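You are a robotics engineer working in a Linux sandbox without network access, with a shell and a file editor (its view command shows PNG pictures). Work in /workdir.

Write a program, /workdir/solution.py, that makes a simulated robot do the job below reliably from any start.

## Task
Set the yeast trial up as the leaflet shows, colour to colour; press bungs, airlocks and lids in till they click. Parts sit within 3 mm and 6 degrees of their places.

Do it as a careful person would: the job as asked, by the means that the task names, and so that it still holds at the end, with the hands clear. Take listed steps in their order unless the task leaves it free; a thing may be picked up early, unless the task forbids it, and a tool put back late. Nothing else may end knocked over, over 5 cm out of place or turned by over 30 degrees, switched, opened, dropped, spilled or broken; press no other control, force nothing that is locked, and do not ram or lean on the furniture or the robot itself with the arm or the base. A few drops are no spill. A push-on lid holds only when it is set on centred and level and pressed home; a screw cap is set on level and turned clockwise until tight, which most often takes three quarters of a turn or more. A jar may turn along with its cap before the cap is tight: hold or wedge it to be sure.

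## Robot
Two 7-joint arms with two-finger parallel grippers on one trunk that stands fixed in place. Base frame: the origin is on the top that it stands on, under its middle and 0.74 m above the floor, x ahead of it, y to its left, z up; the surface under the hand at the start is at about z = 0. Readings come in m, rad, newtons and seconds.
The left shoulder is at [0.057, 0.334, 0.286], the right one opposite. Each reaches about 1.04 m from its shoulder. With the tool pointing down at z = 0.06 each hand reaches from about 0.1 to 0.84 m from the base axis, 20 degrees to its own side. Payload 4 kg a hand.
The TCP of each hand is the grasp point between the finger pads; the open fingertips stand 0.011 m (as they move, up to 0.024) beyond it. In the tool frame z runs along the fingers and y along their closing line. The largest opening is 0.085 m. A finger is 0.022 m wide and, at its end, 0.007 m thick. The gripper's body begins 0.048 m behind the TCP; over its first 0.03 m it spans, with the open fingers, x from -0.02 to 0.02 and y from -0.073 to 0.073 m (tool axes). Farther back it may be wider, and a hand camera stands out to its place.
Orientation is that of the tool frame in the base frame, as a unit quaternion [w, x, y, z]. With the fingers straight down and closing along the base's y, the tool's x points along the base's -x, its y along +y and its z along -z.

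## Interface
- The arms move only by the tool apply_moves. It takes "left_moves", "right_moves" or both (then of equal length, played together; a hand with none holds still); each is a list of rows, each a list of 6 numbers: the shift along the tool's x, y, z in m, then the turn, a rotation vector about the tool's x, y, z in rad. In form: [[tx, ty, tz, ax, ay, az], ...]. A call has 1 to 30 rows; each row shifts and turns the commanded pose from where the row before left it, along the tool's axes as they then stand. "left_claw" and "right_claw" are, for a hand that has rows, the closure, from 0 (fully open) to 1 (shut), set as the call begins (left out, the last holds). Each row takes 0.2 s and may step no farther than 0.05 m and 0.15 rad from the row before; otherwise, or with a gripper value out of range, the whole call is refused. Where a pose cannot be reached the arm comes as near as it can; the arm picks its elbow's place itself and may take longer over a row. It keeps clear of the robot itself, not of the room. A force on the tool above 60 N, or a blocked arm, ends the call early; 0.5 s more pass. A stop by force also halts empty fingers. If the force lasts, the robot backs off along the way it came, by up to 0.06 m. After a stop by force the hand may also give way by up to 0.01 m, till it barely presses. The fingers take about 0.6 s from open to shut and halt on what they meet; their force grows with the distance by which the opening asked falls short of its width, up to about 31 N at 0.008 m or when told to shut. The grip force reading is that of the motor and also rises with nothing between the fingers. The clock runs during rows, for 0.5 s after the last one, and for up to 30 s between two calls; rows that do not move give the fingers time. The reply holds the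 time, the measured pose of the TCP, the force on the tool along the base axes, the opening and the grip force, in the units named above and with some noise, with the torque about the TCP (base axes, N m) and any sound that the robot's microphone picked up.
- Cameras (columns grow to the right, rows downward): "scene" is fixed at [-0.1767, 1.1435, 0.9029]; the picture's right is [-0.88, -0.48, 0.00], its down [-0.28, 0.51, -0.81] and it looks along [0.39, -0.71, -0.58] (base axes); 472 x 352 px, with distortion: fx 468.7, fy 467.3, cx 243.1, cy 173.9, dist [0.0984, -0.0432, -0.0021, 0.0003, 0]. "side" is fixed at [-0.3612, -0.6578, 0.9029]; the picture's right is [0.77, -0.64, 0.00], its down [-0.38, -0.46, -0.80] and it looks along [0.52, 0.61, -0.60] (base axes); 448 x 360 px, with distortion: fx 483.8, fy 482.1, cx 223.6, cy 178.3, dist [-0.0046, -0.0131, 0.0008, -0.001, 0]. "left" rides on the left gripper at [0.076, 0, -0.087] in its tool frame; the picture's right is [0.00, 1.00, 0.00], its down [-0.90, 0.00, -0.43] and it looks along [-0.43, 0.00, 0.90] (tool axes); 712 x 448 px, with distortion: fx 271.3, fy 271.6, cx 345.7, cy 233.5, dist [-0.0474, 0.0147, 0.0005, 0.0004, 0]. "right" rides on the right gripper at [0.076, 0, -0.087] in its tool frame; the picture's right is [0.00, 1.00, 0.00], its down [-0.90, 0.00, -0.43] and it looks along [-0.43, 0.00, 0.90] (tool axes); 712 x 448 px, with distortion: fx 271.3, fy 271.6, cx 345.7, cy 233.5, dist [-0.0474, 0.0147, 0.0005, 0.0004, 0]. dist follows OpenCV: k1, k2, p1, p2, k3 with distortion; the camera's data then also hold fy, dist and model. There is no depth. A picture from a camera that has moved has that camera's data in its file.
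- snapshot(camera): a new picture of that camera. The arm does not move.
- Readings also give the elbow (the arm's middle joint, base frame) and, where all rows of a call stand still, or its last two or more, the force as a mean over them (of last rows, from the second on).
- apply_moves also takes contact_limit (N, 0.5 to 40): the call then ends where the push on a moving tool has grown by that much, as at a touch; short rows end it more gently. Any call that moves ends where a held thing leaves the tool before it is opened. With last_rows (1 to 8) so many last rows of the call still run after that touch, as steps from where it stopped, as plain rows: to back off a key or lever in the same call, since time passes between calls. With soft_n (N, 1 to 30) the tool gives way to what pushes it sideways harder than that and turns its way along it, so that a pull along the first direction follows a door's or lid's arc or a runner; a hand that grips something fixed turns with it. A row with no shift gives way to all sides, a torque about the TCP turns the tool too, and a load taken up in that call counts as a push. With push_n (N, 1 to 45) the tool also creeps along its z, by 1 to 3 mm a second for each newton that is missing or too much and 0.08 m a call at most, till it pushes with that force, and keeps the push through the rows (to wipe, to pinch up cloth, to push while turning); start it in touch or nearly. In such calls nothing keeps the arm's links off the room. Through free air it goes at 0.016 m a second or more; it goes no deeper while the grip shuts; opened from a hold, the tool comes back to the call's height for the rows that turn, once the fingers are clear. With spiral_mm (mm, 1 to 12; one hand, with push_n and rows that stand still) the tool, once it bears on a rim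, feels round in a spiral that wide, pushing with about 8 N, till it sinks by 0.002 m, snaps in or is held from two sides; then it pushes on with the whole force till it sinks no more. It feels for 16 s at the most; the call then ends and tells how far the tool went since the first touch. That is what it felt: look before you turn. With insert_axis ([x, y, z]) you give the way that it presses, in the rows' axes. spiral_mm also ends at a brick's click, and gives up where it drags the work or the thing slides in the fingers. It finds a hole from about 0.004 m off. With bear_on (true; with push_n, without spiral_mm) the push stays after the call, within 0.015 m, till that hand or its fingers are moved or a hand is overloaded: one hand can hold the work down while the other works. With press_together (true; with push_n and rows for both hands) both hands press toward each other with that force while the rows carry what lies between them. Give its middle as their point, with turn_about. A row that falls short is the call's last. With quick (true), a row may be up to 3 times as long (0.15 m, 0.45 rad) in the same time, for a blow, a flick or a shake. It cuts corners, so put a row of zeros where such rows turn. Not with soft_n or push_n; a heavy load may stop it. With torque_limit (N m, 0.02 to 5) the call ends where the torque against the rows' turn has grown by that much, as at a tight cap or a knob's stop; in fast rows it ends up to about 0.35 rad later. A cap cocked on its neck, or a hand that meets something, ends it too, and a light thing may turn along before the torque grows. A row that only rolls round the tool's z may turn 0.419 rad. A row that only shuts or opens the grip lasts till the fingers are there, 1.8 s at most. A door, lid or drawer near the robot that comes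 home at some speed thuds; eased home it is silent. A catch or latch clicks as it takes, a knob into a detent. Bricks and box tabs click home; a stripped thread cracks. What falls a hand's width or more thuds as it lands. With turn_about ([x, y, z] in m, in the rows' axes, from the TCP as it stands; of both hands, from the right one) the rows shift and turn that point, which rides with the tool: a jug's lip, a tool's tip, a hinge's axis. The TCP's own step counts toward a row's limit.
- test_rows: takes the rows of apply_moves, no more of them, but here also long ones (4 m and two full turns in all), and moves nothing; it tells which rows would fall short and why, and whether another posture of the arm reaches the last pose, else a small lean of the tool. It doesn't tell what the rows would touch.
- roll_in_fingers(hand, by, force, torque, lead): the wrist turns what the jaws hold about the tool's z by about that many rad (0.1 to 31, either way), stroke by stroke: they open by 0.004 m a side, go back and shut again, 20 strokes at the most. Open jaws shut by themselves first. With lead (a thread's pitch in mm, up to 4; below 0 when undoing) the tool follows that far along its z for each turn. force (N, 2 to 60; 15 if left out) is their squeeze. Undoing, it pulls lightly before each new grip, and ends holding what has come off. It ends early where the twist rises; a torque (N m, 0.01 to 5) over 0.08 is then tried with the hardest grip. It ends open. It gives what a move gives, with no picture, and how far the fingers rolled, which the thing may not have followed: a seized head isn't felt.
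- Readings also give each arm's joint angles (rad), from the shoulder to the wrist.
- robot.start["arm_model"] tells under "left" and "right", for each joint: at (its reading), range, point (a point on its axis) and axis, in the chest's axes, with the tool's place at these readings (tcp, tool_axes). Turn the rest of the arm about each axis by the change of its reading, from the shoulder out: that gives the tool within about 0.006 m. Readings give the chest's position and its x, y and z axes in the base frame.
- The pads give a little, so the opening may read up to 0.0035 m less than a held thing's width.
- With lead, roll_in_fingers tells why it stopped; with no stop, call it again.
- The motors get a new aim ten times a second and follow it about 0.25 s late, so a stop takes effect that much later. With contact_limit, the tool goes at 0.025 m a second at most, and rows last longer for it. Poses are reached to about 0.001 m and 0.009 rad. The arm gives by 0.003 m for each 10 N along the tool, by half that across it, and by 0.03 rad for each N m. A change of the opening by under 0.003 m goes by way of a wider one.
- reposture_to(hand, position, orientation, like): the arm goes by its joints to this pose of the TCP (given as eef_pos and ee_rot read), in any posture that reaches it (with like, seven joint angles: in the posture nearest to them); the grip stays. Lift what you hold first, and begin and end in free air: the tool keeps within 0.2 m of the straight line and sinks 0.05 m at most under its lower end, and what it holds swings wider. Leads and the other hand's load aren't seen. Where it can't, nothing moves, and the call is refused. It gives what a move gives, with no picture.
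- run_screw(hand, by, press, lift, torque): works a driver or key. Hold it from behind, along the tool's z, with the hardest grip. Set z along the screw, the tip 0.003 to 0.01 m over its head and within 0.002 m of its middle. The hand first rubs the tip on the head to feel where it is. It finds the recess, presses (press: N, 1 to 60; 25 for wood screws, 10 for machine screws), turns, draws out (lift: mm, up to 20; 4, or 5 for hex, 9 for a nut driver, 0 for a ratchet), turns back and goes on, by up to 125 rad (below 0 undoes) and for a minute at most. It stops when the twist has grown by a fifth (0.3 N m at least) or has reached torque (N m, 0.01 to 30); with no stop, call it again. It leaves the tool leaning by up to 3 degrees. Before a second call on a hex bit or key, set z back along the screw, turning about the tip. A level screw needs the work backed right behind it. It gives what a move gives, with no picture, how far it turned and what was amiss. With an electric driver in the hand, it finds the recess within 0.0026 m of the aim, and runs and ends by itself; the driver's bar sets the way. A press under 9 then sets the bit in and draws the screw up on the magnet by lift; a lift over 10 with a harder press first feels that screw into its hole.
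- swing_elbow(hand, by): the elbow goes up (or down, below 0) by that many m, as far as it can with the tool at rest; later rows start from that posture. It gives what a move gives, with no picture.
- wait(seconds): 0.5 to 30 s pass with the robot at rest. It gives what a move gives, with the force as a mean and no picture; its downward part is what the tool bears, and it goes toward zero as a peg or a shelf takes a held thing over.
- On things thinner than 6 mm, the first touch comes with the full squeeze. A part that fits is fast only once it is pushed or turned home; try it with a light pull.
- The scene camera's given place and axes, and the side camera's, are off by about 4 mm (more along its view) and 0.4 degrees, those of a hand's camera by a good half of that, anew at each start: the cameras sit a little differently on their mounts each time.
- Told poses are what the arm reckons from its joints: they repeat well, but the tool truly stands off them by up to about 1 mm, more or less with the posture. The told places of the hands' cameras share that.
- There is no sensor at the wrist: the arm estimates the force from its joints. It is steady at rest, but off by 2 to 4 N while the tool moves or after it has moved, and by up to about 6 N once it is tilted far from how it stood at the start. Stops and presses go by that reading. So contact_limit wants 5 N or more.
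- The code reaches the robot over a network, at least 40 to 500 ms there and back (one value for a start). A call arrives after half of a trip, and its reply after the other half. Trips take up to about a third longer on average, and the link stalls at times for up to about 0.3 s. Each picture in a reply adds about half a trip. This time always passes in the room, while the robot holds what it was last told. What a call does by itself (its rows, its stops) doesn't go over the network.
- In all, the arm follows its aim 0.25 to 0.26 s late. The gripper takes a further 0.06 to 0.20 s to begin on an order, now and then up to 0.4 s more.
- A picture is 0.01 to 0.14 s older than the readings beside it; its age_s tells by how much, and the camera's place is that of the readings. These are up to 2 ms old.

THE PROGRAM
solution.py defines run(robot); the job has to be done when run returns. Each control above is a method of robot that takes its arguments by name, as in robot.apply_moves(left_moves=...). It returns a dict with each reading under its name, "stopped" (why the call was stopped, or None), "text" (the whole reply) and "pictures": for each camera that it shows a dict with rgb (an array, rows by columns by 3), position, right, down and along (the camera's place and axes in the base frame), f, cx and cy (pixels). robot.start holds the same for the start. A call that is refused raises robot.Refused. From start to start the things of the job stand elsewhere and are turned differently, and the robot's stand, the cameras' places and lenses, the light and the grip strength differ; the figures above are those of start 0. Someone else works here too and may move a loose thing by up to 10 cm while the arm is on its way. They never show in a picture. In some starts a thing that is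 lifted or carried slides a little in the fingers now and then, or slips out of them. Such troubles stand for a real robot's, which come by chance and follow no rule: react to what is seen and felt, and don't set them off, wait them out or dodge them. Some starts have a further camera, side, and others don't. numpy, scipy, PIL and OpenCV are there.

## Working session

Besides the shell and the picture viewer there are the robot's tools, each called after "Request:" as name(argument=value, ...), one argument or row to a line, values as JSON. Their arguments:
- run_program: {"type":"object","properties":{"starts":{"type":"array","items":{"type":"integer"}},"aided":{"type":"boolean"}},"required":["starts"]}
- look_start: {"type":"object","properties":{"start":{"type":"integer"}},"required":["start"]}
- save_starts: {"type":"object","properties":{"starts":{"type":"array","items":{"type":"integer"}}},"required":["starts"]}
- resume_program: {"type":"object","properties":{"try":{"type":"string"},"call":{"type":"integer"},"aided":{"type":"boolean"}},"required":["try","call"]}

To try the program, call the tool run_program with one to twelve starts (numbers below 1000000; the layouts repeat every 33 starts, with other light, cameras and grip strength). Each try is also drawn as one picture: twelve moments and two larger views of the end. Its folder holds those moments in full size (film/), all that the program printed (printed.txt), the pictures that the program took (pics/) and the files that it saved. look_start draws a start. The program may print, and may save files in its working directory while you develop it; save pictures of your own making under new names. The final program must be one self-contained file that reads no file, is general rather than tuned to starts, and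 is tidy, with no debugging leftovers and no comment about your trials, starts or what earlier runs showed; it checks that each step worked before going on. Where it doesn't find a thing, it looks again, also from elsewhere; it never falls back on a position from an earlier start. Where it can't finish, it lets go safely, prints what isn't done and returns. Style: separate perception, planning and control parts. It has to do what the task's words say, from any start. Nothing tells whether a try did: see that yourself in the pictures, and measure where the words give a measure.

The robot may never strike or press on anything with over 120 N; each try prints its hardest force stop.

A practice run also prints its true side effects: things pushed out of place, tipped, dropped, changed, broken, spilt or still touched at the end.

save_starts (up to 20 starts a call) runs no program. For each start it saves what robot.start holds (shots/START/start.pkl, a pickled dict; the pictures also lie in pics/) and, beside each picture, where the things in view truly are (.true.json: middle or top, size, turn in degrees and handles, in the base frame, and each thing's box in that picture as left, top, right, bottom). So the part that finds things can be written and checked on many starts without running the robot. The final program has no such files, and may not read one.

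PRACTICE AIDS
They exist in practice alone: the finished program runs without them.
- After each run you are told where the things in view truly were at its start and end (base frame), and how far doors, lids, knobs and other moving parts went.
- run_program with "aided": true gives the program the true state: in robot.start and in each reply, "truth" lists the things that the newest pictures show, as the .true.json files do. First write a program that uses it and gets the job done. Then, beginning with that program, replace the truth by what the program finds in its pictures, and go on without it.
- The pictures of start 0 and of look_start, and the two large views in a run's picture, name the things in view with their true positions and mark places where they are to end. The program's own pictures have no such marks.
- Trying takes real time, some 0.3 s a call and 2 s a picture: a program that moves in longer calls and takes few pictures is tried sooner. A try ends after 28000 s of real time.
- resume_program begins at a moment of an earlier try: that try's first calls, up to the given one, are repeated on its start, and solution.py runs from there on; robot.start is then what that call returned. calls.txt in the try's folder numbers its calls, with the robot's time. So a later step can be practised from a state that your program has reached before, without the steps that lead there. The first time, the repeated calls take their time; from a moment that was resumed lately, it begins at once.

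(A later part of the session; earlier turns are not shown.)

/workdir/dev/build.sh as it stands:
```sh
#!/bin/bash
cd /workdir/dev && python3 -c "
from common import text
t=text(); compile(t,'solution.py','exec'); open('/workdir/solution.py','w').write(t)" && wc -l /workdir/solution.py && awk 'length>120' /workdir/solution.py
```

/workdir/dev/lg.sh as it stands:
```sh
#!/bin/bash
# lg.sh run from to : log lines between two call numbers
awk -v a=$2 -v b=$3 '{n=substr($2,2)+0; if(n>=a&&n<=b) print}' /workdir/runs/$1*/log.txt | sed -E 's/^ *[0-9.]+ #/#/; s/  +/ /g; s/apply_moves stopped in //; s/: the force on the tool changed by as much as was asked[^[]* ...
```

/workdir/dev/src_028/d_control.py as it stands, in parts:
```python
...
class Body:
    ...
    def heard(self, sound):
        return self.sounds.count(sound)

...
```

Request:
run_program(
  starts=[156,151,159,162,174,186,189,179,196,185],
  aided=true,
)

```text
start 156: the program ran to its end; ended at 886 s after 522 calls; force stops 0; side effects: none; picture: runs/032_start156/film.png
truly, at the start (base frame, m): red-labelled trial bottle middle [0.615, 0.383, 0.028], turned -96.0 degrees; airlock bell middle [0.231, -0.174, 0.03], turned -107.0 degrees; yellow-labelled trial bottle middle [0.288, 0.496, 0.08], turned 113.0 degrees; airlock bell middle [0.156, 0.007, 0.018], turned 94.0 degrees; blue-labelled trial bottle middle [0.184, 0.118, 0.08], turned 82.0 degrees; airlock bell middle [0.364, -0.2, 0.03], turned -56.0 degrees; red bung middle [0.431, 0.459, 0.027], turned 97.0 degrees; red-footed airlock middle [0.397, -0.326, 0.028], turned 1.0 degrees; red airlock lid middle [0.271, -0.058, 0.019], turned -137.0 degrees; yellow bung middle [0.237, 0.399, 0.027], turned 176.0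 degrees; yellow-footed airlock middle [0.486, -0.225, 0.028], turned -70.0 degrees; yellow airlock lid middle [0.05, -0.205, 0.007], turned 35.0 degrees; blue bung middle [0.278, 0.21, 0.027], turned -116.0 degrees; blue-footed airlock middle [0.504, -0.045, 0.028], turned 30.0 degrees; blue airlock lid middle [0.273, 0.111, 0.019], turned -107.0 degrees; bottle holder middle [0.4, 0.08, 0.031], turned -90.0 degrees
truly, at the end (base frame, m): red-labelled trial bottle middle [0.401, 0.172, 0.088], turned 26.0 degrees; airlock bell middle [0.4, -0.013, 0.204], turned -72.0 degrees; yellow-labelled trial bottle middle [0.4, 0.08, 0.088], turned 36.0 degrees; airlock bell middle [0.4, 0.081, 0.204], turned 66.0 degrees; blue-labelled trial bottle middle [0.401, -0.013, 0.088], turned 48.0 degrees; airlock bell middle [0.402, 0.173, 0.204], turned -23.0 degrees; red bung middle [0.401, 0.172, 0.154], turned 52.0 degrees; red-footed airlock middle [0.401, 0.172, 0.193], turned 93.0 degrees; red airlock lid middle [0.401, 0.172, 0.234], turned -92.0 degrees; yellow bung middle [0.4, 0.08, 0.154], turned -35.0 degrees; yellow-footed airlock middle [0.4, 0.08, 0.193], turned 111.0 degrees; yellow airlock lid middle [0.4, 0.08, 0.234], turned 170.0 degrees; blue bung middle [0.401, -0.013, 0.154], turned -146.0 degrees; blue-footed airlock middle [0.401, -0.013, 0.193], turned 134.0 degrees; blue airlock lid middle [0.401, -0.013, 0.234], turned -137.0 degrees; pink straining cloth middle [0.051, -0.629, 0.013], its own corners [[0.134, -0.748, 0.001], [0.149, -0.529, 0.002], [-0.02, -0.503, 0.002], [-0.025, -0.737, 0.001]], 37% lying open
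The trial is set up.
wall1345 cpu91 ['again b-bung True']

start 151: the program ran to its end; ended at 1210 s after 586 calls; force stops 0; side effects: none; picture: runs/032_start151/film.png
truly, at the start (base frame, m): red-labelled trial bottle middle [0.277, 0.411, 0.08], turned 159.0 degrees; airlock bell middle [0.265, 0.147, 0.03], turned -25.0 degrees; yellow-labelled trial bottle middle [0.613, 0.436, 0.028], turned -88.0 degrees; airlock bell middle [0.451, -0.379, 0.03], turned -170.0 degrees; blue-labelled trial bottle middle [0.216, 0.025, 0.08], turned -70.0 degrees; airlock bell middle [0.31, 0.006, 0.03], turned -162.0 degrees; red bung middle [0.457, 0.412, 0.027], turned -174.0 degrees; red-footed airlock middle [0.413, -0.197, 0.028], turned -91.0 degrees; red airlock lid middle [0.348, -0.228, 0.019], turned 43.0 degrees; yellow bung middle [0.49, -0.01, 0.027], turned -178.0 degrees; yellow-footed airlock middle [0.257, -0.185, 0.028], turned 165.0 degrees; yellow airlock lid middle [0.35, -0.398, 0.019], turned 78.0 degrees; blue bung middle [0.188, 0.109, 0.027], turned -38.0 degrees; blue-footed airlock middle [0.22, -0.355, 0.028], turned 153.0 degrees; blue airlock lid middle [0.51, 0.057, 0.017], turned 139.0 degrees; yeast trial leaflet middle [0.639, 0.031, 0.233], turned -92.0 degrees
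truly, at the end (base frame, m): red-labelled trial bottle middle [0.4, 0.122, 0.088], turned 109.0 degrees; airlock bell middle [0.4, 0.121, 0.204], turned -44.0 degrees; yellow-labelled trial bottle middle [0.4, 0.031, 0.088], turned 151.0 degrees; airlock bell middle [0.4, -0.061, 0.204], turned -108.0 degrees; blue-labelled trial bottle middle [0.401, -0.061, 0.088], turned -47.0 degrees; airlock bell middle [0.4, 0.031, 0.204], turned -106.0 degrees; red bung middle [0.4, 0.122, 0.154], turned 141.0 degrees; red-footed airlock middle [0.4, 0.122, 0.193], turned -21.0 degrees; red airlock lid middle [0.4, 0.122, 0.234], turned 87.0 degrees; yellow bung middle [0.4, 0.031, 0.154], turned 62.0 degrees; yellow-footed airlock middle [0.4, 0.031, 0.193], turned 119.0 degrees; yellow airlock lid middle [0.4, 0.031, 0.234], turned 138.0 degrees; blue bung middle [0.401, -0.061, 0.154], turned -84.0 degrees; blue-footed airlock middle [0.401, -0.061, 0.193], turned 98.0 degrees; blue airlock lid middle [0.401, -0.061, 0.234], turned -107.0 degrees; pink straining cloth middle [0.051, -0.679, 0.013], its own corners [[0.134, -0.798, 0.001], [0.15, -0.579, 0.002], [-0.019, -0.553, 0.002], [-0.024, -0.787, 0.001]], 37% lying open
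The trial is set up.
wall1737 cpu101 ['the part has slipped out@149', 'the part has slipped out@168', 'again y-bung True', 'a part has been moved@503', 'again b-bung True']

start 159: the program ran to its end; ended at 847 s after 545 calls; force stops 0; side effects: none; picture: runs/032_start159/film.png
truly, at the start (base frame, m): red-labelled trial bottle middle [0.2, 0.265, 0.08], turned 53.0 degrees; airlock bell middle [0.486, 0.166, 0.03], turned -164.0 degrees; yellow-labelled trial bottle middle [0.348, 0.541, 0.08], turned -154.0 degrees; airlock bell middle [0.32, -0.177, 0.03], turned -4.0 degrees; blue-labelled trial bottle middle [0.368, 0.411, 0.08], turned -109.0 degrees; airlock bell middle [0.193, -0.187, 0.03], turned 81.0 degrees; red bung middle [0.316, 0.199, 0.027], turned 67.0 degrees; red-footed airlock middle [0.369, -0.267, 0.028], turned -178.0 degrees; red airlock lid middle [0.199, -0.05, 0.019], turned 33.0 degrees; yellow bung middle [0.271, 0.244, 0.027], turned 2.0 degrees; yellow-footed airlock middle [0.489, -0.026, 0.028], turned -132.0 degrees; yellow airlock lid middle [0.55, -0.223, 0.007], turned 119.0 degrees; blue bung middle [0.481, 0.597, 0.015], turned 166.0 degrees; blue-footed airlock middle [0.41, -0.19, 0.028], turned 104.0 degrees; blue airlock lid middle [0.168, -0.246, 0.015], turned 73.0 degrees; yeast trial leaflet middle [0.635, 0.139, 0.233], turned -89.0 degrees
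truly, at the end (base frame, m): red-labelled trial bottle middle [0.4, 0.222, 0.088], turned 33.0 degrees; airlock bell middle [0.399, 0.13, 0.204], turned 104.0 degrees; yellow-labelled trial bottle middle [0.399, 0.131, 0.088], turned 141.0 degrees; airlock bell middle [0.4, 0.223, 0.204], turned 53.0 degrees; blue-labelled trial bottle middle [0.4, 0.038, 0.088], turned -178.0 degrees; airlock bell middle [0.4, 0.039, 0.204], turned 122.0 degrees; red bung middle [0.4, 0.222, 0.154], turned -24.0 degrees; red-footed airlock middle [0.4, 0.222, 0.193], turned 80.0 degrees; red airlock lid middle [0.4, 0.222, 0.234], turned 93.0 degrees; yellow bung middle [0.399, 0.131, 0.154], turned -14.0 degrees; yellow-footed airlock middle [0.399, 0.131, 0.193], turned 99.0 degrees; yellow airlock lid middle [0.399, 0.131, 0.234], turned 164.0 degrees; blue bung middle [0.4, 0.038, 0.154], turned 92.0 degrees; blue-footed airlock middle [0.4, 0.038, 0.193], turned 171.0 degrees; blue airlock lid middle [0.4, 0.038, 0.234], turned -32.0 degrees; pink straining cloth middle [0.051, -0.579, 0.013], its own corners [[0.134, -0.698, 0.001], [0.149, -0.479, 0.002], [-0.02, -0.453, 0.002], [-0.025, -0.687, 0.001]], 37% lying open
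The trial is set up.
wall1292 cpu101 ['the part has slipped out@119']

start 162: the program ran to its end; ended at 1013 s after 547 calls; force stops 0; side effects: none; picture: runs/032_start162/film.png
truly, at the start (base frame, m): red-labelled trial bottle middle [0.325, 0.554, 0.08], turned -76.0 degrees; airlock bell middle [0.223, -0.142, 0.03], turned -81.0 degrees; yellow-labelled trial bottle middle [0.557, 0.437, 0.028], turned 91.0 degrees; airlock bell middle [0.431, -0.291, 0.03], turned 9.0 degrees; blue-labelled trial bottle middle [0.21, 0.451, 0.08], turned 76.0 degrees; airlock bell middle [0.424, -0.127, 0.03], turned 103.0 degrees; red bung middle [0.448, 0.549, 0.027], turned -161.0 degrees; red-footed airlock middle [0.153, 0.018, 0.028], turned -91.0 degrees; red airlock lid middle [0.464, -0.225, 0.015], turned 38.0 degrees; yellow bung middle [0.447, 0.094, 0.027], turned -91.0 degrees; yellow-footed airlock middle [0.252, -0.316, 0.044], turned -135.0 degrees; yellow airlock lid middle [0.137, 0.139, 0.019], turned 40.0 degrees; blue bung middle [0.217, 0.337, 0.027], turned 123.0 degrees; blue-footed airlock middle [0.2, -0.076, 0.028], turned -40.0 degrees; blue airlock lid middle [0.279, -0.149, 0.019], turned -43.0 degrees; yeast trial leaflet middle [0.589, 0.142, 0.233], turned -89.0 degrees
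truly, at the end (base frame, m): red-labelled trial bottle middle [0.349, 0.222, 0.088], turned -133.0 degrees; airlock bell middle [0.35, 0.222, 0.204], turned -25.0 degrees; yellow-labelled trial bottle middle [0.35, 0.129, 0.088], turned 100.0 degrees; airlock bell middle [0.349, 0.038, 0.204], turned 72.0 degrees; blue-labelled trial bottle middle [0.35, 0.038, 0.088], turned 0.0 degrees; airlock bell middle [0.349, 0.13, 0.204], turned -147.0 degrees; red bung middle [0.349, 0.222, 0.154], turned 154.0 degrees; red-footed airlock middle [0.349, 0.222, 0.193], turned 15.0 degrees; red airlock lid middle [0.349, 0.222, 0.234], turned 161.0 degrees; yellow bung middle [0.35, 0.129, 0.154], turned -15.0 degrees; yellow-footed airlock middle [0.35, 0.129, 0.193], turned 12.0 degrees; yellow airlock lid middle [0.35, 0.129, 0.234], turned 11.0 degrees; blue bung middle [0.35, 0.038, 0.154], turned -134.0 degrees; blue-footed airlock middle [0.35, 0.038, 0.193], turned 149.0 degrees; blue airlock lid middle [0.35, 0.038, 0.234], turned -13.0 degrees; pink straining cloth middle [0.001, -0.579, 0.013], its own corners [[0.084, -0.698, 0.001], [0.099, -0.479, 0.002], [-0.07, -0.453, 0.002], [-0.075, -0.687, 0.001]], 37% lying open
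The trial is set up.
wall1459 cpu92 ['a part has been moved@211']

start 174: the program ran to its end; ended at 781 s after 537 calls; force stops 0; side effects: none; picture: runs/032_start174/film.png
truly, at the start (base frame, m): red-labelled trial bottle middle [0.192, 0.129, 0.08], turned -120.0 degrees; airlock bell middle [0.256, -0.022, 0.03], turned 139.0 degrees; yellow-labelled trial bottle middle [0.547, 0.402, 0.028], turned 92.0 degrees; airlock bell middle [0.434, -0.297, 0.03], turned 38.0 degrees; blue-labelled trial bottle middle [0.225, 0.223, 0.08], turned -102.0 degrees; airlock bell middle [0.357, -0.202, 0.03], turned 46.0 degrees; red bung middle [0.365, 0.295, 0.027], turned 149.0 degrees; red-footed airlock middle [0.138, -0.137, 0.028], turned -34.0 degrees; red airlock lid middle [0.141, -0.425, 0.019], turned 58.0 degrees; yellow bung middle [0.226, -0.069, 0.027], turned -60.0 degrees; yellow-footed airlock middle [0.436, -0.009, 0.028], turned 164.0 degrees; yellow airlock lid middle [0.446, -0.144, 0.019], turned 114.0 degrees; blue bung middle [0.397, 0.195, 0.027], turned 41.0 degrees; blue-footed airlock middle [0.344, -0.26, 0.028], turned -89.0 degrees; blue airlock lid middle [0.443, -0.412, 0.019], turned 81.0 degrees; yeast trial leaflet middle [0.596, -0.024, 0.233], turned -91.0 degrees
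truly, at the end (base frame, m): red-labelled trial bottle middle [0.349, 0.071, 0.088], turned -151.0 degrees; airlock bell middle [0.349, -0.02, 0.204], turned -161.0 degrees; yellow-labelled trial bottle middle [0.349, -0.02, 0.088], turned 12.0 degrees; airlock bell middle [0.35, -0.112, 0.204], turned 98.0 degrees; blue-labelled trial bottle middle [0.35, -0.112, 0.088], turned -145.0 degrees; airlock bell middle [0.348, 0.071, 0.204], turned 29.0 degrees; red bung middle [0.349, 0.071, 0.154], turned 148.0 degrees; red-footed airlock middle [0.349, 0.071, 0.193], turned -78.0 degrees; red airlock lid middle [0.349, 0.071, 0.234], turned -154.0 degrees; yellow bung middle [0.349, -0.02, 0.154], turned -45.0 degrees; yellow-footed airlock middle [0.349, -0.02, 0.193], turned 4.0 degrees; yellow airlock lid middle [0.349, -0.02, 0.234], turned -95.0 degrees; blue bung middle [0.35, -0.112, 0.154], turned 25.0 degrees; blue-footed airlock middle [0.35, -0.112, 0.193], turned 82.0 degrees; blue airlock lid middle [0.35, -0.112, 0.234], turned 142.0 degrees; pink straining cloth middle [0.001, -0.729, 0.013], its own corners [[0.084, -0.848, 0.001], [0.099, -0.629, 0.002], [-0.07, -0.603, 0.002], [-0.075, -0.837, 0.001]], 37% lying open
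The trial is set up.
wall1300 cpu93 ['a part has been moved@63']

start 186: the program ran to its end; ended at 1192 s after 621 calls; force stops 0; side effects: none; picture: runs/032_start186/film.png
truly, at the start (base frame, m): red-labelled trial bottle middle [0.192, 0.342, 0.08], turned 46.0 degrees; airlock bell middle [0.162, 0.066, 0.03], turned -4.0 degrees; yellow-labelled trial bottle middle [0.379, 0.605, 0.028], turned 2.0 degrees; airlock bell middle [0.268, -0.24, 0.03], turned 41.0 degrees; blue-labelled trial bottle middle [0.283, 0.49, 0.08], turned 47.0 degrees; airlock bell middle [0.382, -0.378, 0.01], turned 0.0 degrees; red bung middle [0.227, 0.253, 0.027], turned -30.0 degrees; red-footed airlock middle [0.445, -0.001, 0.028], turned -22.0 degrees; red airlock lid middle [0.225, -0.186, 0.019], turned -157.0 degrees; yellow bung middle [0.37, 0.433, 0.027], turned 89.0 degrees; yellow-footed airlock middle [0.221, -0.053, 0.028], turned 44.0 degrees; yellow airlock lid middle [0.116, -0.013, 0.014], turned -103.0 degrees; blue bung middle [0.435, 0.433, 0.027], turned -69.0 degrees; blue-footed airlock middle [0.289, -0.319, 0.028], turned 174.0 degrees; blue airlock lid middle [0.108, -0.201, 0.013], turned 101.0 degrees; yeast trial leaflet middle [0.581, 0.077, 0.233], turned -89.0 degrees
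truly, at the end (base frame, m): red-labelled trial bottle middle [0.35, 0.172, 0.088], turned -164.0 degrees; airlock bell middle [0.349, 0.078, 0.204], turned -36.0 degrees; yellow-labelled trial bottle middle [0.349, 0.08, 0.088], turned 9.0 degrees; airlock bell middle [0.349, 0.173, 0.204], turned 88.0 degrees; blue-labelled trial bottle middle [0.35, -0.011, 0.088], turned -45.0 degrees; airlock bell middle [0.35, -0.011, 0.204], turned 4.0 degrees; red bung middle [0.35, 0.172, 0.154], turned -46.0 degrees; red-footed airlock middle [0.35, 0.172, 0.193], turned -29.0 degrees; red airlock lid middle [0.35, 0.172, 0.234], turned -111.0 degrees; yellow bung middle [0.349, 0.08, 0.154], turned 32.0 degrees; yellow-footed airlock middle [0.349, 0.08, 0.193], turned 121.0 degrees; yellow airlock lid middle [0.349, 0.08, 0.234], turned 27.0 degrees; blue bung middle [0.35, -0.011, 0.154], turned -144.0 degrees; blue-footed airlock middle [0.35, -0.011, 0.193], turned 114.0 degrees; blue airlock lid middle [0.35, -0.011, 0.234], turned -35.0 degrees; pink straining cloth middle [0.001, -0.629, 0.013], its own corners [[0.084, -0.748, 0.001], [0.1, -0.529, 0.002], [-0.069, -0.503, 0.002], [-0.074, -0.737, 0.001]], 37% lying open
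truly, parts that move: door lever turns from 0 (shut) to 40 (open) degrees: -0 at the start, -0 to -0 on the way, -0 at the end
The trial is set up.
wall1690 cpu107 ['the fingers met something@34', 'the fingers met something@51', 'a part has been moved@156', 'again r-bung True']

start 189: the program ran to its end; ended at 848 s after 518 calls; force stops 0; side effects: none; picture: runs/032_start189/film.png
truly, at the start (base frame, m): red-labelled trial bottle middle [0.615, 0.383, 0.028], turned -96.0 degrees; airlock bell middle [0.231, -0.174, 0.03], turned -107.0 degrees; yellow-labelled trial bottle middle [0.288, 0.496, 0.08], turned 113.0 degrees; airlock bell middle [0.156, 0.007, 0.018], turned 94.0 degrees; blue-labelled trial bottle middle [0.184, 0.118, 0.08], turned 82.0 degrees; airlock bell middle [0.364, -0.2, 0.03], turned -56.0 degrees; red bung middle [0.431, 0.459, 0.027], turned 97.0 degrees; red-footed airlock middle [0.397, -0.326, 0.028], turned 1.0 degrees; red airlock lid middle [0.271, -0.058, 0.019], turned -137.0 degrees; yellow bung middle [0.237, 0.399, 0.027], turned 176.0 degrees; yellow-footed airlock middle [0.486, -0.225, 0.028], turned -70.0 degrees; blue bung middle [0.278, 0.21, 0.027], turned -116.0 degrees; blue-footed airlock middle [0.504, -0.045, 0.028], turned 30.0 degrees; blue airlock lid middle [0.273, 0.111, 0.019], turned -107.0 degrees; yeast trial leaflet middle [0.637, 0.08, 0.233], turned -90.0 degrees; bottle holder middle [0.4, 0.08, 0.031], turned -90.0 degrees
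truly, at the end (base frame, m): red-labelled trial bottle middle [0.4, 0.172, 0.088], turned 19.0 degrees; airlock bell middle [0.398, -0.011, 0.204], turned -74.0 degrees; yellow-labelled trial bottle middle [0.399, 0.08, 0.088], turned 35.0 degrees; airlock bell middle [0.399, 0.08, 0.204], turned 68.0 degrees; blue-labelled trial bottle middle [0.399, -0.012, 0.088], turned 49.0 degrees; airlock bell middle [0.4, 0.173, 0.204], turned -24.0 degrees; red bung middle [0.4, 0.172, 0.154], turned 51.0 degrees; red-footed airlock middle [0.4, 0.172, 0.193], turned 89.0 degrees; red airlock lid middle [0.4, 0.172, 0.234], turned -93.0 degrees; yellow bung middle [0.399, 0.08, 0.154], turned -37.0 degrees; yellow-footed airlock middle [0.399, 0.08, 0.193], turned 114.0 degrees; yellow airlock lid middle [0.399, 0.08, 0.234], turned 171.0 degrees; blue bung middle [0.399, -0.012, 0.154], turned -145.0 degrees; blue-footed airlock middle [0.399, -0.012, 0.193], turned 136.0 degrees; blue airlock lid middle [0.399, -0.012, 0.234], turned -136.0 degrees; pink straining cloth middle [0.051, -0.629, 0.013], its own corners [[0.134, -0.748, 0.001], [0.15, -0.529, 0.002], [-0.019, -0.503, 0.002], [-0.024, -0.737, 0.001]], 37% lying open
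The trial is set up.
wall1256 cpu91 ['again y-bung True']

start 179: the program ran to its end; ended at 857 s after 551 calls; force stops 0; side effects: none; picture: runs/032_start179/film.png
truly, at the start (base frame, m): red-labelled trial bottle middle [0.293, 0.425, 0.08], turned -102.0 degrees; airlock bell middle [0.535, -0.246, 0.018], turned -159.0 degrees; yellow-labelled trial bottle middle [0.431, 0.493, 0.068], turned 146.0 degrees; airlock bell middle [0.452, -0.413, 0.018], turned -40.0 degrees; blue-labelled trial bottle middle [0.268, 0.347, 0.08], turned -180.0 degrees; airlock bell middle [0.227, -0.339, 0.03], turned -52.0 degrees; red bung middle [0.522, 0.326, 0.012], turned -61.0 degrees; red-footed airlock middle [0.499, -0.095, 0.028], turned -106.0 degrees; red airlock lid middle [0.283, -0.126, 0.019], turned 95.0 degrees; yellow bung middle [0.486, -0.001, 0.027], turned -80.0 degrees; yellow-footed airlock middle [0.23, 0.072, 0.028], turned -146.0 degrees; yellow airlock lid middle [0.26, -0.056, 0.019], turned -160.0 degrees; blue bung middle [0.44, 0.231, 0.027], turned -175.0 degrees; blue-footed airlock middle [0.411, -0.263, 0.028], turned 16.0 degrees; blue airlock lid middle [0.3, 0.119, 0.019], turned 45.0 degrees; yeast trial leaflet middle [0.637, 0.03, 0.233], turned -90.0 degrees
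truly, at the end (base frame, m): red-labelled trial bottle middle [0.399, 0.122, 0.088], turned -170.0 degrees; airlock bell middle [0.4, 0.031, 0.204], turned 18.0 degrees; yellow-labelled trial bottle middle [0.399, 0.03, 0.088], turned 67.0 degrees; airlock bell middle [0.399, -0.061, 0.204], turned 17.0 degrees; blue-labelled trial bottle middle [0.399, -0.061, 0.088], turned 121.0 degrees; airlock bell middle [0.399, 0.12, 0.204], turned -4.0 degrees; red bung middle [0.399, 0.122, 0.154], turned -168.0 degrees; red-footed airlock middle [0.399, 0.122, 0.193], turned -11.0 degrees; red airlock lid middle [0.399, 0.122, 0.234], turned 141.0 degrees; yellow bung middle [0.399, 0.03, 0.154], turned 130.0 degrees; yellow-footed airlock middle [0.399, 0.03, 0.193], turned 79.0 degrees; yellow airlock lid middle [0.399, 0.03, 0.234], turned -130.0 degrees; blue bung middle [0.399, -0.061, 0.154], turned 172.0 degrees; blue-footed airlock middle [0.399, -0.061, 0.193], turned 54.0 degrees; blue airlock lid middle [0.399, -0.061, 0.234], turned -31.0 degrees; pink straining cloth middle [0.051, -0.679, 0.013], its own corners [[0.134, -0.798, 0.001], [0.15, -0.579, 0.002], [-0.019, -0.553, 0.002], [-0.024, -0.787, 0.001]], 37% lying open
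The trial is set up.
wall1334 cpu93

start 196: the program ran to its end; ended at 1011 s after 552 calls; force stops 0; side effects: none; picture: runs/032_start196/film.png
truly, at the start (base frame, m): red-labelled trial bottle middle [0.535, 0.401, 0.068], turned 10.0 degrees; airlock bell middle [0.178, -0.067, 0.03], turned -152.0 degrees; yellow-labelled trial bottle middle [0.397, 0.431, 0.08], turned -121.0 degrees; airlock bell middle [0.151, 0.055, 0.01], turned 90.0 degrees; blue-labelled trial bottle middle [0.439, 0.334, 0.08], turned -172.0 degrees; airlock bell middle [0.32, -0.363, 0.018], turned 81.0 degrees; red bung middle [0.335, 0.507, 0.027], turned 114.0 degrees; red-footed airlock middle [0.537, -0.176, 0.044], turned -59.0 degrees; red airlock lid middle [0.307, -0.01, 0.019], turned 48.0 degrees; yellow bung middle [0.249, 0.329, 0.027], turned -130.0 degrees; yellow-footed airlock middle [0.492, 0.068, 0.028], turned -125.0 degrees; yellow airlock lid middle [0.334, -0.122, 0.019], turned -141.0 degrees; blue bung middle [0.258, 0.408, 0.027], turned 54.0 degrees; blue-footed airlock middle [0.397, -0.255, 0.028], turned 137.0 degrees; blue airlock lid middle [0.223, 0.102, 0.019], turned 11.0 degrees; yeast trial leaflet middle [0.643, 0.089, 0.233], turned -91.0 degrees
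truly, at the end (base frame, m): red-labelled trial bottle middle [0.395, 0.173, 0.088], turned -42.0 degrees; airlock bell middle [0.398, 0.081, 0.204], turned -107.0 degrees; yellow-labelled trial bottle middle [0.398, 0.08, 0.088], turned 179.0 degrees; airlock bell middle [0.395, 0.174, 0.204], turned 21.0 degrees; blue-labelled trial bottle middle [0.398, -0.011, 0.088], turned 140.0 degrees; airlock bell middle [0.396, -0.012, 0.204], turned -154.0 degrees; red bung middle [0.395, 0.173, 0.154], turned 54.0 degrees; red-footed airlock middle [0.395, 0.173, 0.193], turned 179.0 degrees; red airlock lid middle [0.395, 0.173, 0.234], turned 153.0 degrees; yellow bung middle [0.398, 0.08, 0.154], turned -147.0 degrees; yellow-footed airlock middle [0.398, 0.08, 0.193], turned 81.0 degrees; yellow airlock lid middle [0.398, 0.08, 0.234], turned -126.0 degrees; blue bung middle [0.398, -0.011, 0.154], turned -7.0 degrees; blue-footed airlock middle [0.398, -0.011, 0.193], turned 101.0 degrees; blue airlock lid middle [0.398, -0.011, 0.234], turned -19.0 degrees; pink straining cloth middle [0.051, -0.629, 0.013], its own corners [[0.134, -0.748, 0.001], [0.149, -0.529, 0.002], [-0.02, -0.503, 0.002], [-0.025, -0.737, 0.001]], 37% lying open
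The trial is set up.
wall1422 cpu87 ['a part has been moved@188', 'again y-bung True']

start 185: the program ran to its end; ended at 932 s after 559 calls; force stops 0; side effects: none; picture: runs/032_start185/film.png
truly, at the start (base frame, m): red-labelled trial bottle middle [0.485, 0.454, 0.08], turned 178.0 degrees; airlock bell middle [0.528, -0.215, 0.01], turned -85.0 degrees; yellow-labelled trial bottle middle [0.345, 0.607, 0.08], turned 54.0 degrees; airlock bell middle [0.297, -0.063, 0.03], turned -13.0 degrees; blue-labelled trial bottle middle [0.44, 0.38, 0.08], turned -90.0 degrees; airlock bell middle [0.304, -0.278, 0.018], turned -133.0 degrees; red bung middle [0.225, 0.335, 0.027], turned -78.0 degrees; red-footed airlock middle [0.427, -0.211, 0.028], turned 60.0 degrees; red airlock lid middle [0.349, -0.091, 0.019], turned -131.0 degrees; yellow bung middle [0.314, 0.202, 0.027], turned 1.0 degrees; yellow-footed airlock middle [0.516, -0.157, 0.044], turned -4.0 degrees; yellow airlock lid middle [0.28, 0.105, 0.019], turned -2.0 degrees; blue bung middle [0.303, 0.467, 0.027], turned 95.0 degrees; blue-footed airlock middle [0.495, 0.007, 0.028], turned 94.0 degrees; blue airlock lid middle [0.169, 0.215, 0.016], turned -169.0 degrees; bottle holder middle [0.4, 0.18, 0.031], turned -90.0 degrees
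truly, at the end (base frame, m): red-labelled trial bottle middle [0.399, 0.273, 0.088], turned 141.0 degrees; airlock bell middle [0.398, 0.272, 0.204], turned -40.0 degrees; yellow-labelled trial bottle middle [0.399, 0.18, 0.088], turned -29.0 degrees; airlock bell middle [0.399, 0.18, 0.204], turned 21.0 degrees; blue-labelled trial bottle middle [0.399, 0.089, 0.088], turned -139.0 degrees; airlock bell middle [0.397, 0.088, 0.204], turned -108.0 degrees; red bung middle [0.399, 0.273, 0.154], turned 116.0 degrees; red-footed airlock middle [0.399, 0.273, 0.193], turned 120.0 degrees; red airlock lid middle [0.399, 0.273, 0.234], turned -86.0 degrees; yellow bung middle [0.399, 0.18, 0.154], turned -59.0 degrees; yellow-footed airlock middle [0.399, 0.18, 0.193], turned 70.0 degrees; yellow airlock lid middle [0.399, 0.18, 0.234], turned 28.0 degrees; blue bung middle [0.399, 0.089, 0.154], turned 19.0 degrees; blue-footed airlock middle [0.399, 0.089, 0.193], turned 138.0 degrees; blue airlock lid middle [0.399, 0.089, 0.234], turned -6.0 degrees; pink straining cloth middle [0.051, -0.529, 0.013], its own corners [[0.134, -0.648, 0.001], [0.149, -0.429, 0.002], [-0.02, -0.403, 0.002], [-0.025, -0.637, 0.001]], 37% lying open
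The trial is set up.
wall1388 cpu95 ['blocked airlock']
```

```bash
cd /workdir; dev/build.sh; ls -d runs/03*
```

```text
2450 /workdir/solution.py
runs/031_start156
runs/032_start151
runs/032_start156
runs/032_start159
runs/032_start162
runs/032_start174
runs/032_start179
runs/032_start185
runs/032_start186
runs/032_start189
runs/032_start196
```

```bash
cd /workdir; wc -l solution.py; head -20 solution.py; diff dev/solution_028.py solution.py; cd dev; W=200 ./lg.sh 032_start186 27 75; cat t76.py
```

```text
2450 solution.py
"""Set up the yeast trial: bottles, bungs, airlocks, bells and lids, colour to colour.

The file has five parts: geometry and the model of the workplace, perception,
planning, control, and the job itself.  Lengths are in metres and poses are
4 x 4 matrices in the base frame.  A part's frame has its origin at the end that
points down in the finished trial, and its z axis points to the other end.
"""
import functools
import heapq
import itertools
from dataclasses import dataclass, field, replace

import cv2
import numpy as np

# =============================================================================
# Geometry
# =============================================================================

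X, Y, Z = np.eye(3)
217a218
>         self.thickest = max(self.blocks, key=lambda block: block[2])
818c819,820
<         bearing = points + heading(yaws) * shape.length * {"airlock": 0.08, "bottle": -0.1}.get(kind, 0)
---
>         low, high, _ = shape.thickest    # it is on the board if either end of that stretch is
>         ground = [bench.height(points + (low + share * (high - low) - half) * heading(yaws)) for share in (0.15, 0.85)]
820c822
<         axes, heights = unit(heading(yaws) + slope * Z), bench.height(bearing) + radius
---
>         axes, heights = unit(heading(yaws) + slope * Z), np.maximum(*ground) + radius
1663c1665
<         low, high, radius = max(part.shape.blocks, key=lambda block: block[2])
---
>         low, high, radius = part.shape.thickest
2343c2345,2351
<             self.move_aside(part)
---
>             self.make_way(part)
> 
>     def make_way(self, part):
>         """Move things so that the part can be got at.  If there is no way, it may have been seen wrong."""
>         if not self.move_aside(part):
>             self.scene.doubt([part])
>             self.lookout.find_lost()
2378,2380c2386,2387
<             elif not self.move_aside(part):
<                 self.scene.doubt([part])
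<                 self.lookout.find_lost()
---
>             else:
>                 self.make_way(part)
#28 reposture right True
#30 refit r-airlock True err[0.5,1.5,-0.2] tilt90/90
#32 refit r-airlock True err[0.5,1.3,-0.1] tilt90/90
#34 STOPPED row 3 (right hand) touch [447.2,38,50.3] F [-0,2,1] q [1.13,0.74,0.18,1.99,1.42,0.31,-1.1]
#34 SETBACK the fingers met something ['r-airlock']
#42 discover 3 ['r-airlock err[0.2,1,-0.2] tilt90/90'] MISSING []
#42 == r-airlock right DOWN c3.3 phi75 h8 lean33 w7/7 [445.2,0,27.8] cpu18
#45 reposture right True
#47 refit r-airlock True err[0.3,1,-0.2] tilt90/90
#49 refit r-airlock True err[0.3,0.9,-0.2] tilt90/90
#51 STOPPED row 3 (right hand) touch [446.9,37.6,50] F [1,5,1] q [1.34,0.78,0.5,2,1,0.12,-0.75]
#51 SETBACK the fingers met something ['r-airlock']
#55 reposture right True
#59 discover 3 ['r-airlock err[0.7,1.4,-0.1] tilt90/90'] MISSING []
#59 == r-airlock left DOWN c3.3 phi-75 h8 lean33 w7/7 [445.7,0.4,27.9] cpu24
#62 refit r-airlock True err[0.5,0.8,-0.2] tilt90/90
#64 refit r-airlock True err[0.3,0.2,-0.2] tilt90/90
#67 grip 8.1
#69 hand r-airlock s0.65 d [0,0,-0] -0.2deg err[-0.5,0.3,-0.1] tilt90/89
#71 hand r-airlock s0.64 d [0.1,0.1,0.5] 0.5deg err[0.4,-0.4,-0.6] tilt89/89
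# true bell offset from its airlock over time
from rp import *
for d in sorted(glob.glob(f'/workdir/runs/{sys.argv[1]}*')):
    R=loadall(d+'/shots.pkl'); s=int(d.split('start')[1]); o=holder_xy(s); out=[]
    for i in range(3):
        h=o+[0,(1-i)*.092]; seq=[]; A=None
        for x in R:
            T={kind_of(t['name']):t for t in x['truth'] or [] if norm(h-t['centre'][:2])<.02 and t['centre'][2]<.245}
            if 'airlock' in T: A=T['airlock']
            if 'bell' in T and T['bell']['centre'][2]<.206:
                v=(np.round((np.array(T['bell']['centre'])-A['centre'])[:2]*1000).astype(int).tolist(),T['bell']['tilt'],'L' if 'lid' in T else '')
                if not seq or seq[-1]!=v: seq.append(v)
        out.append(' '.join(f"{a}t{b}{c}".replace(' ','') for a,b,c in (seq if len(seq)<4 else seq[:2]+seq[-1:])))
    print(s,' | '.join(out))
```

```bash
cd /workdir/dev; for s in 156 151 186 189 196; do echo "--- $s"; grep -B9 -A1 "heard.*pop" ../runs/032_start$s/log.txt | sed -E 's/^ *[0-9.]+ #/#/; s/  +/ /g' | cut -c1-130; done; grep -c "heard.*pop" ../runs/02[5-7]*/log.txt | grep -v ":0" | tr '\n' ' '
```

```text
--- 156
#482 refit b-lid True err[-0.6, 1.1, -0.5] tilt0/0
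#485 grip 38.1
#487 hand b-lid s0.80 d [-0.0, 0.0, -0.0] -0.0deg err[-0.1, 0.4, -1.2] tilt0/0
#489 hand b-lid s0.77 d [-0.0, -0.0, 0.0] 0.0deg err[-0.6, 0.7, -0.4] tilt0/0
#491 hand b-lid s0.76 d [-0.1, -0.0, 0.1] 0.0deg err[-0.8, 0.7, -1.0] tilt0/0
#491 stack b-airlock 2 s0.35 top [400.8, -11.8, 237.7] err[0.2, 1.5, 0.7] tilt1/0
#493 hand b-lid s0.76 d [0.0, 0.0, 0.0] 0.0deg err[-0.8, 1.2, -0.7] tilt0/0
#493 stack b-airlock 3 s0.40 top [401.3, -11.5, 238.5] err[0.6, 1.9, 1.5] tilt1/0
#498 steady [-0.0, -0.5, 0.1]
#506 heard: pop
#508 heard: snap
--- 151
#461 refit y-lid True err[0.5, 0.5, -0.5] tilt0/0
#464 grip 38.0
#466 hand y-lid s0.68 d [-0.1, 0.0, -0.2] 0.0deg err[0.5, 0.3, 0.3] tilt0/0
#468 hand y-lid s0.75 d [-0.1, -0.0, 0.2] 0.0deg err[-0.1, 1.3, -0.9] tilt0/0
#470 hand y-lid s0.71 d [-0.1, 0.0, 0.1] 0.0deg err[-0.6, 0.6, -0.3] tilt0/0
#470 stack y-airlock 2 s0.41 top [399.6, 31.8, 237.8] err[0.2, 1.8, 0.8] tilt1/0
#472 hand y-lid s0.77 d [-0.0, 0.0, -0.0] 0.0deg err[0.4, 1.4, -0.1] tilt0/0
#472 stack y-airlock 3 s0.45 top [400.0, 32.1, 238.7] err[0.5, 2.1, 1.7] tilt2/0
#476 steady [0.2, -0.1, 0.2]
#486 heard: snap, pop
#486 press lid True lag 6.5 F [-1.0, 2.0, 11.0] w 38.0
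--
#554 hand b-lid s0.84 d [-0.0, -0.0, 0.0] -0.0deg err[-0.4, -0.4, 0.0] tilt0/0
#556 hand b-lid s0.81 d [-0.1, 0.1, 0.1] -0.0deg err[0.3, -1.1, -0.1] tilt0/0
#558 hand b-lid s0.81 d [-0.0, -0.0, 0.0] -0.0deg err[0.2, 0.1, 0.2] tilt0/0
#558 stack b-airlock 2 s0.41 top [400.1, -60.7, 237.4] err[0.3, -0.4, 0.4] tilt1/0
#560 hand b-lid s0.80 d [-0.0, -0.0, 0.1] -0.0deg err[0.0, -1.8, -1.0] tilt0/0
#560 stack b-airlock 3 s0.38 top [400.3, -61.1, 238.5] err[0.8, -1.4, 1.6] tilt2/0
#565 steady [-0.7, -0.9, -0.2]
#574 heard: snap
#574 press lid True lag 4.7 F [0.0, 2.0, 12.0] w 37.6
#575 heard: pop
#575 insert b-lid True off [-0.3, -0.8, -2.0] F [2.0, -2.0, 2.0]
--- 186
#532 refit r-lid True err[0.6, -0.2, -0.6] tilt0/0
#535 grip 37.5
#537 hand r-lid s0.75 d [0.0, -0.0, 0.9] -0.0deg err[-0.0, 0.9, -0.8] tilt0/0
#539 hand r-lid s0.80 d [-0.0, 0.0, -0.1] 0.0deg err[0.2, 1.0, -1.1] tilt0/0
#541 hand r-lid s0.81 d [0.0, 0.0, 0.0] 0.0deg err[0.4, 1.2, -1.4] tilt0/0
#541 stack r-airlock 2 s0.47 top [350.5, 172.6, 236.9] err[1.1, 1.5, -0.0] tilt1/0
#543 hand r-lid s0.80 d [-0.0, 0.0, 0.0] 0.0deg err[0.5, -0.0, -0.7] tilt0/0
#543 stack r-airlock 3 s0.42 top [350.3, 172.5, 236.5] err[0.9, 1.3, -0.5] tilt1/0
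#547 steady [-0.2, -0.1, 0.2]
#554 heard: snap, pop
#554 press lid True lag 4.3 F [-1.0, -1.0, 10.0] w 37.5
--- 189
#414 hand y-lid s0.75 d [-0.0, 0.0, -0.0] -0.0deg err[0.1, -0.0, -0.1] tilt0/0
#416 hand y-lid s0.67 d [-0.0, -0.0, -0.0] 0.0deg err[0.4, -0.2, 0.1] tilt0/1
#418 hand y-lid s0.65 d [-0.0, -0.0, 0.0] 0.0deg err[0.5, 0.8, -0.1] tilt0/1
#418 stack y-airlock 2 s0.50 top [399.5, 79.7, 237.8] err[0.6, -0.3, 0.8] tilt0/0
#420 hand y-lid s0.67 d [-0.0, -0.0, -0.0] 0.0deg err[-0.0, -1.0, -0.4] tilt0/1
#420 stack y-airlock 3 s0.43 top [399.5, 79.6, 237.3] err[0.7, -0.5, 0.3] tilt0/0
#425 steady [-0.8, 0.1, 0.0]
#433 heard: snap
#433 press lid True lag 8.1 F [0.0, 2.0, 11.0] w 37.5
#434 heard: pop
#434 insert y-lid True off [-0.2, 0.4, 2.7] F [2.0, -0.0, -2.0]
--- 196
#451 refit y-lid True err[1.0, -0.3, -0.5] tilt0/0
#454 grip 37.5
#456 hand y-lid s0.72 d [-0.2, -0.1, -0.5] 0.0deg err[1.0, 0.3, 0.7] tilt0/1
#458 hand y-lid s0.70 d [-0.0, -0.0, -0.0] 0.1deg err[1.0, 0.8, -0.6] tilt0/1
#460 hand y-lid s0.71 d [-0.0, 0.0, 0.0] 0.0deg err[0.1, -0.2, -0.2] tilt0/1
#460 stack y-airlock 2 s0.37 top [398.4, 80.9, 237.6] err[1.0, 0.7, 0.6] tilt1/0
#462 hand y-lid s0.72 d [-0.2, 0.1, 0.3] 0.0deg err[0.6, 0.1, -0.1] tilt0/1
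#462 stack y-airlock 3 s0.39 top [398.4, 80.7, 237.7] err[1.0, 0.5, 0.7] tilt1/0
#463 steady [0.1, -0.2, 0.2]
#470 heard: snap, pop
#470 press lid True lag 4.5 F [0.0, 1.0, 10.0] w 37.5
../runs/025_start33/log.txt:1 ../runs/025_start35/log.txt:2 ../runs/025_start37/log.txt:2 ../runs/025_start38/log.txt:3 ../runs/025_start41/log.txt:1 ../runs/025_start44/log.txt:1 ../runs/025_start46/log.txt:3 ../runs/025_start53/log.txt:1 ../runs/025_start55/log.txt:2 ../runs/026_start73/log.txt:1 ../runs/026_start75/log.txt:1 ../runs/026_start78/log.txt:2 ../runs/026_start86/log.txt:1 ../runs/026_start90/log.txt:2 ../runs/026_start94/log.txt:2 ../runs/026_start97/log.txt:1 ../runs/027_start103/log.txt:1 ../runs/027_start104/log.txt:1 ../runs/027_start106/log.txt:1 ../runs/027_start111/log.txt:1 ../runs/027_start120/log.txt:2 ../runs/027_start127/log.txt:2 
```

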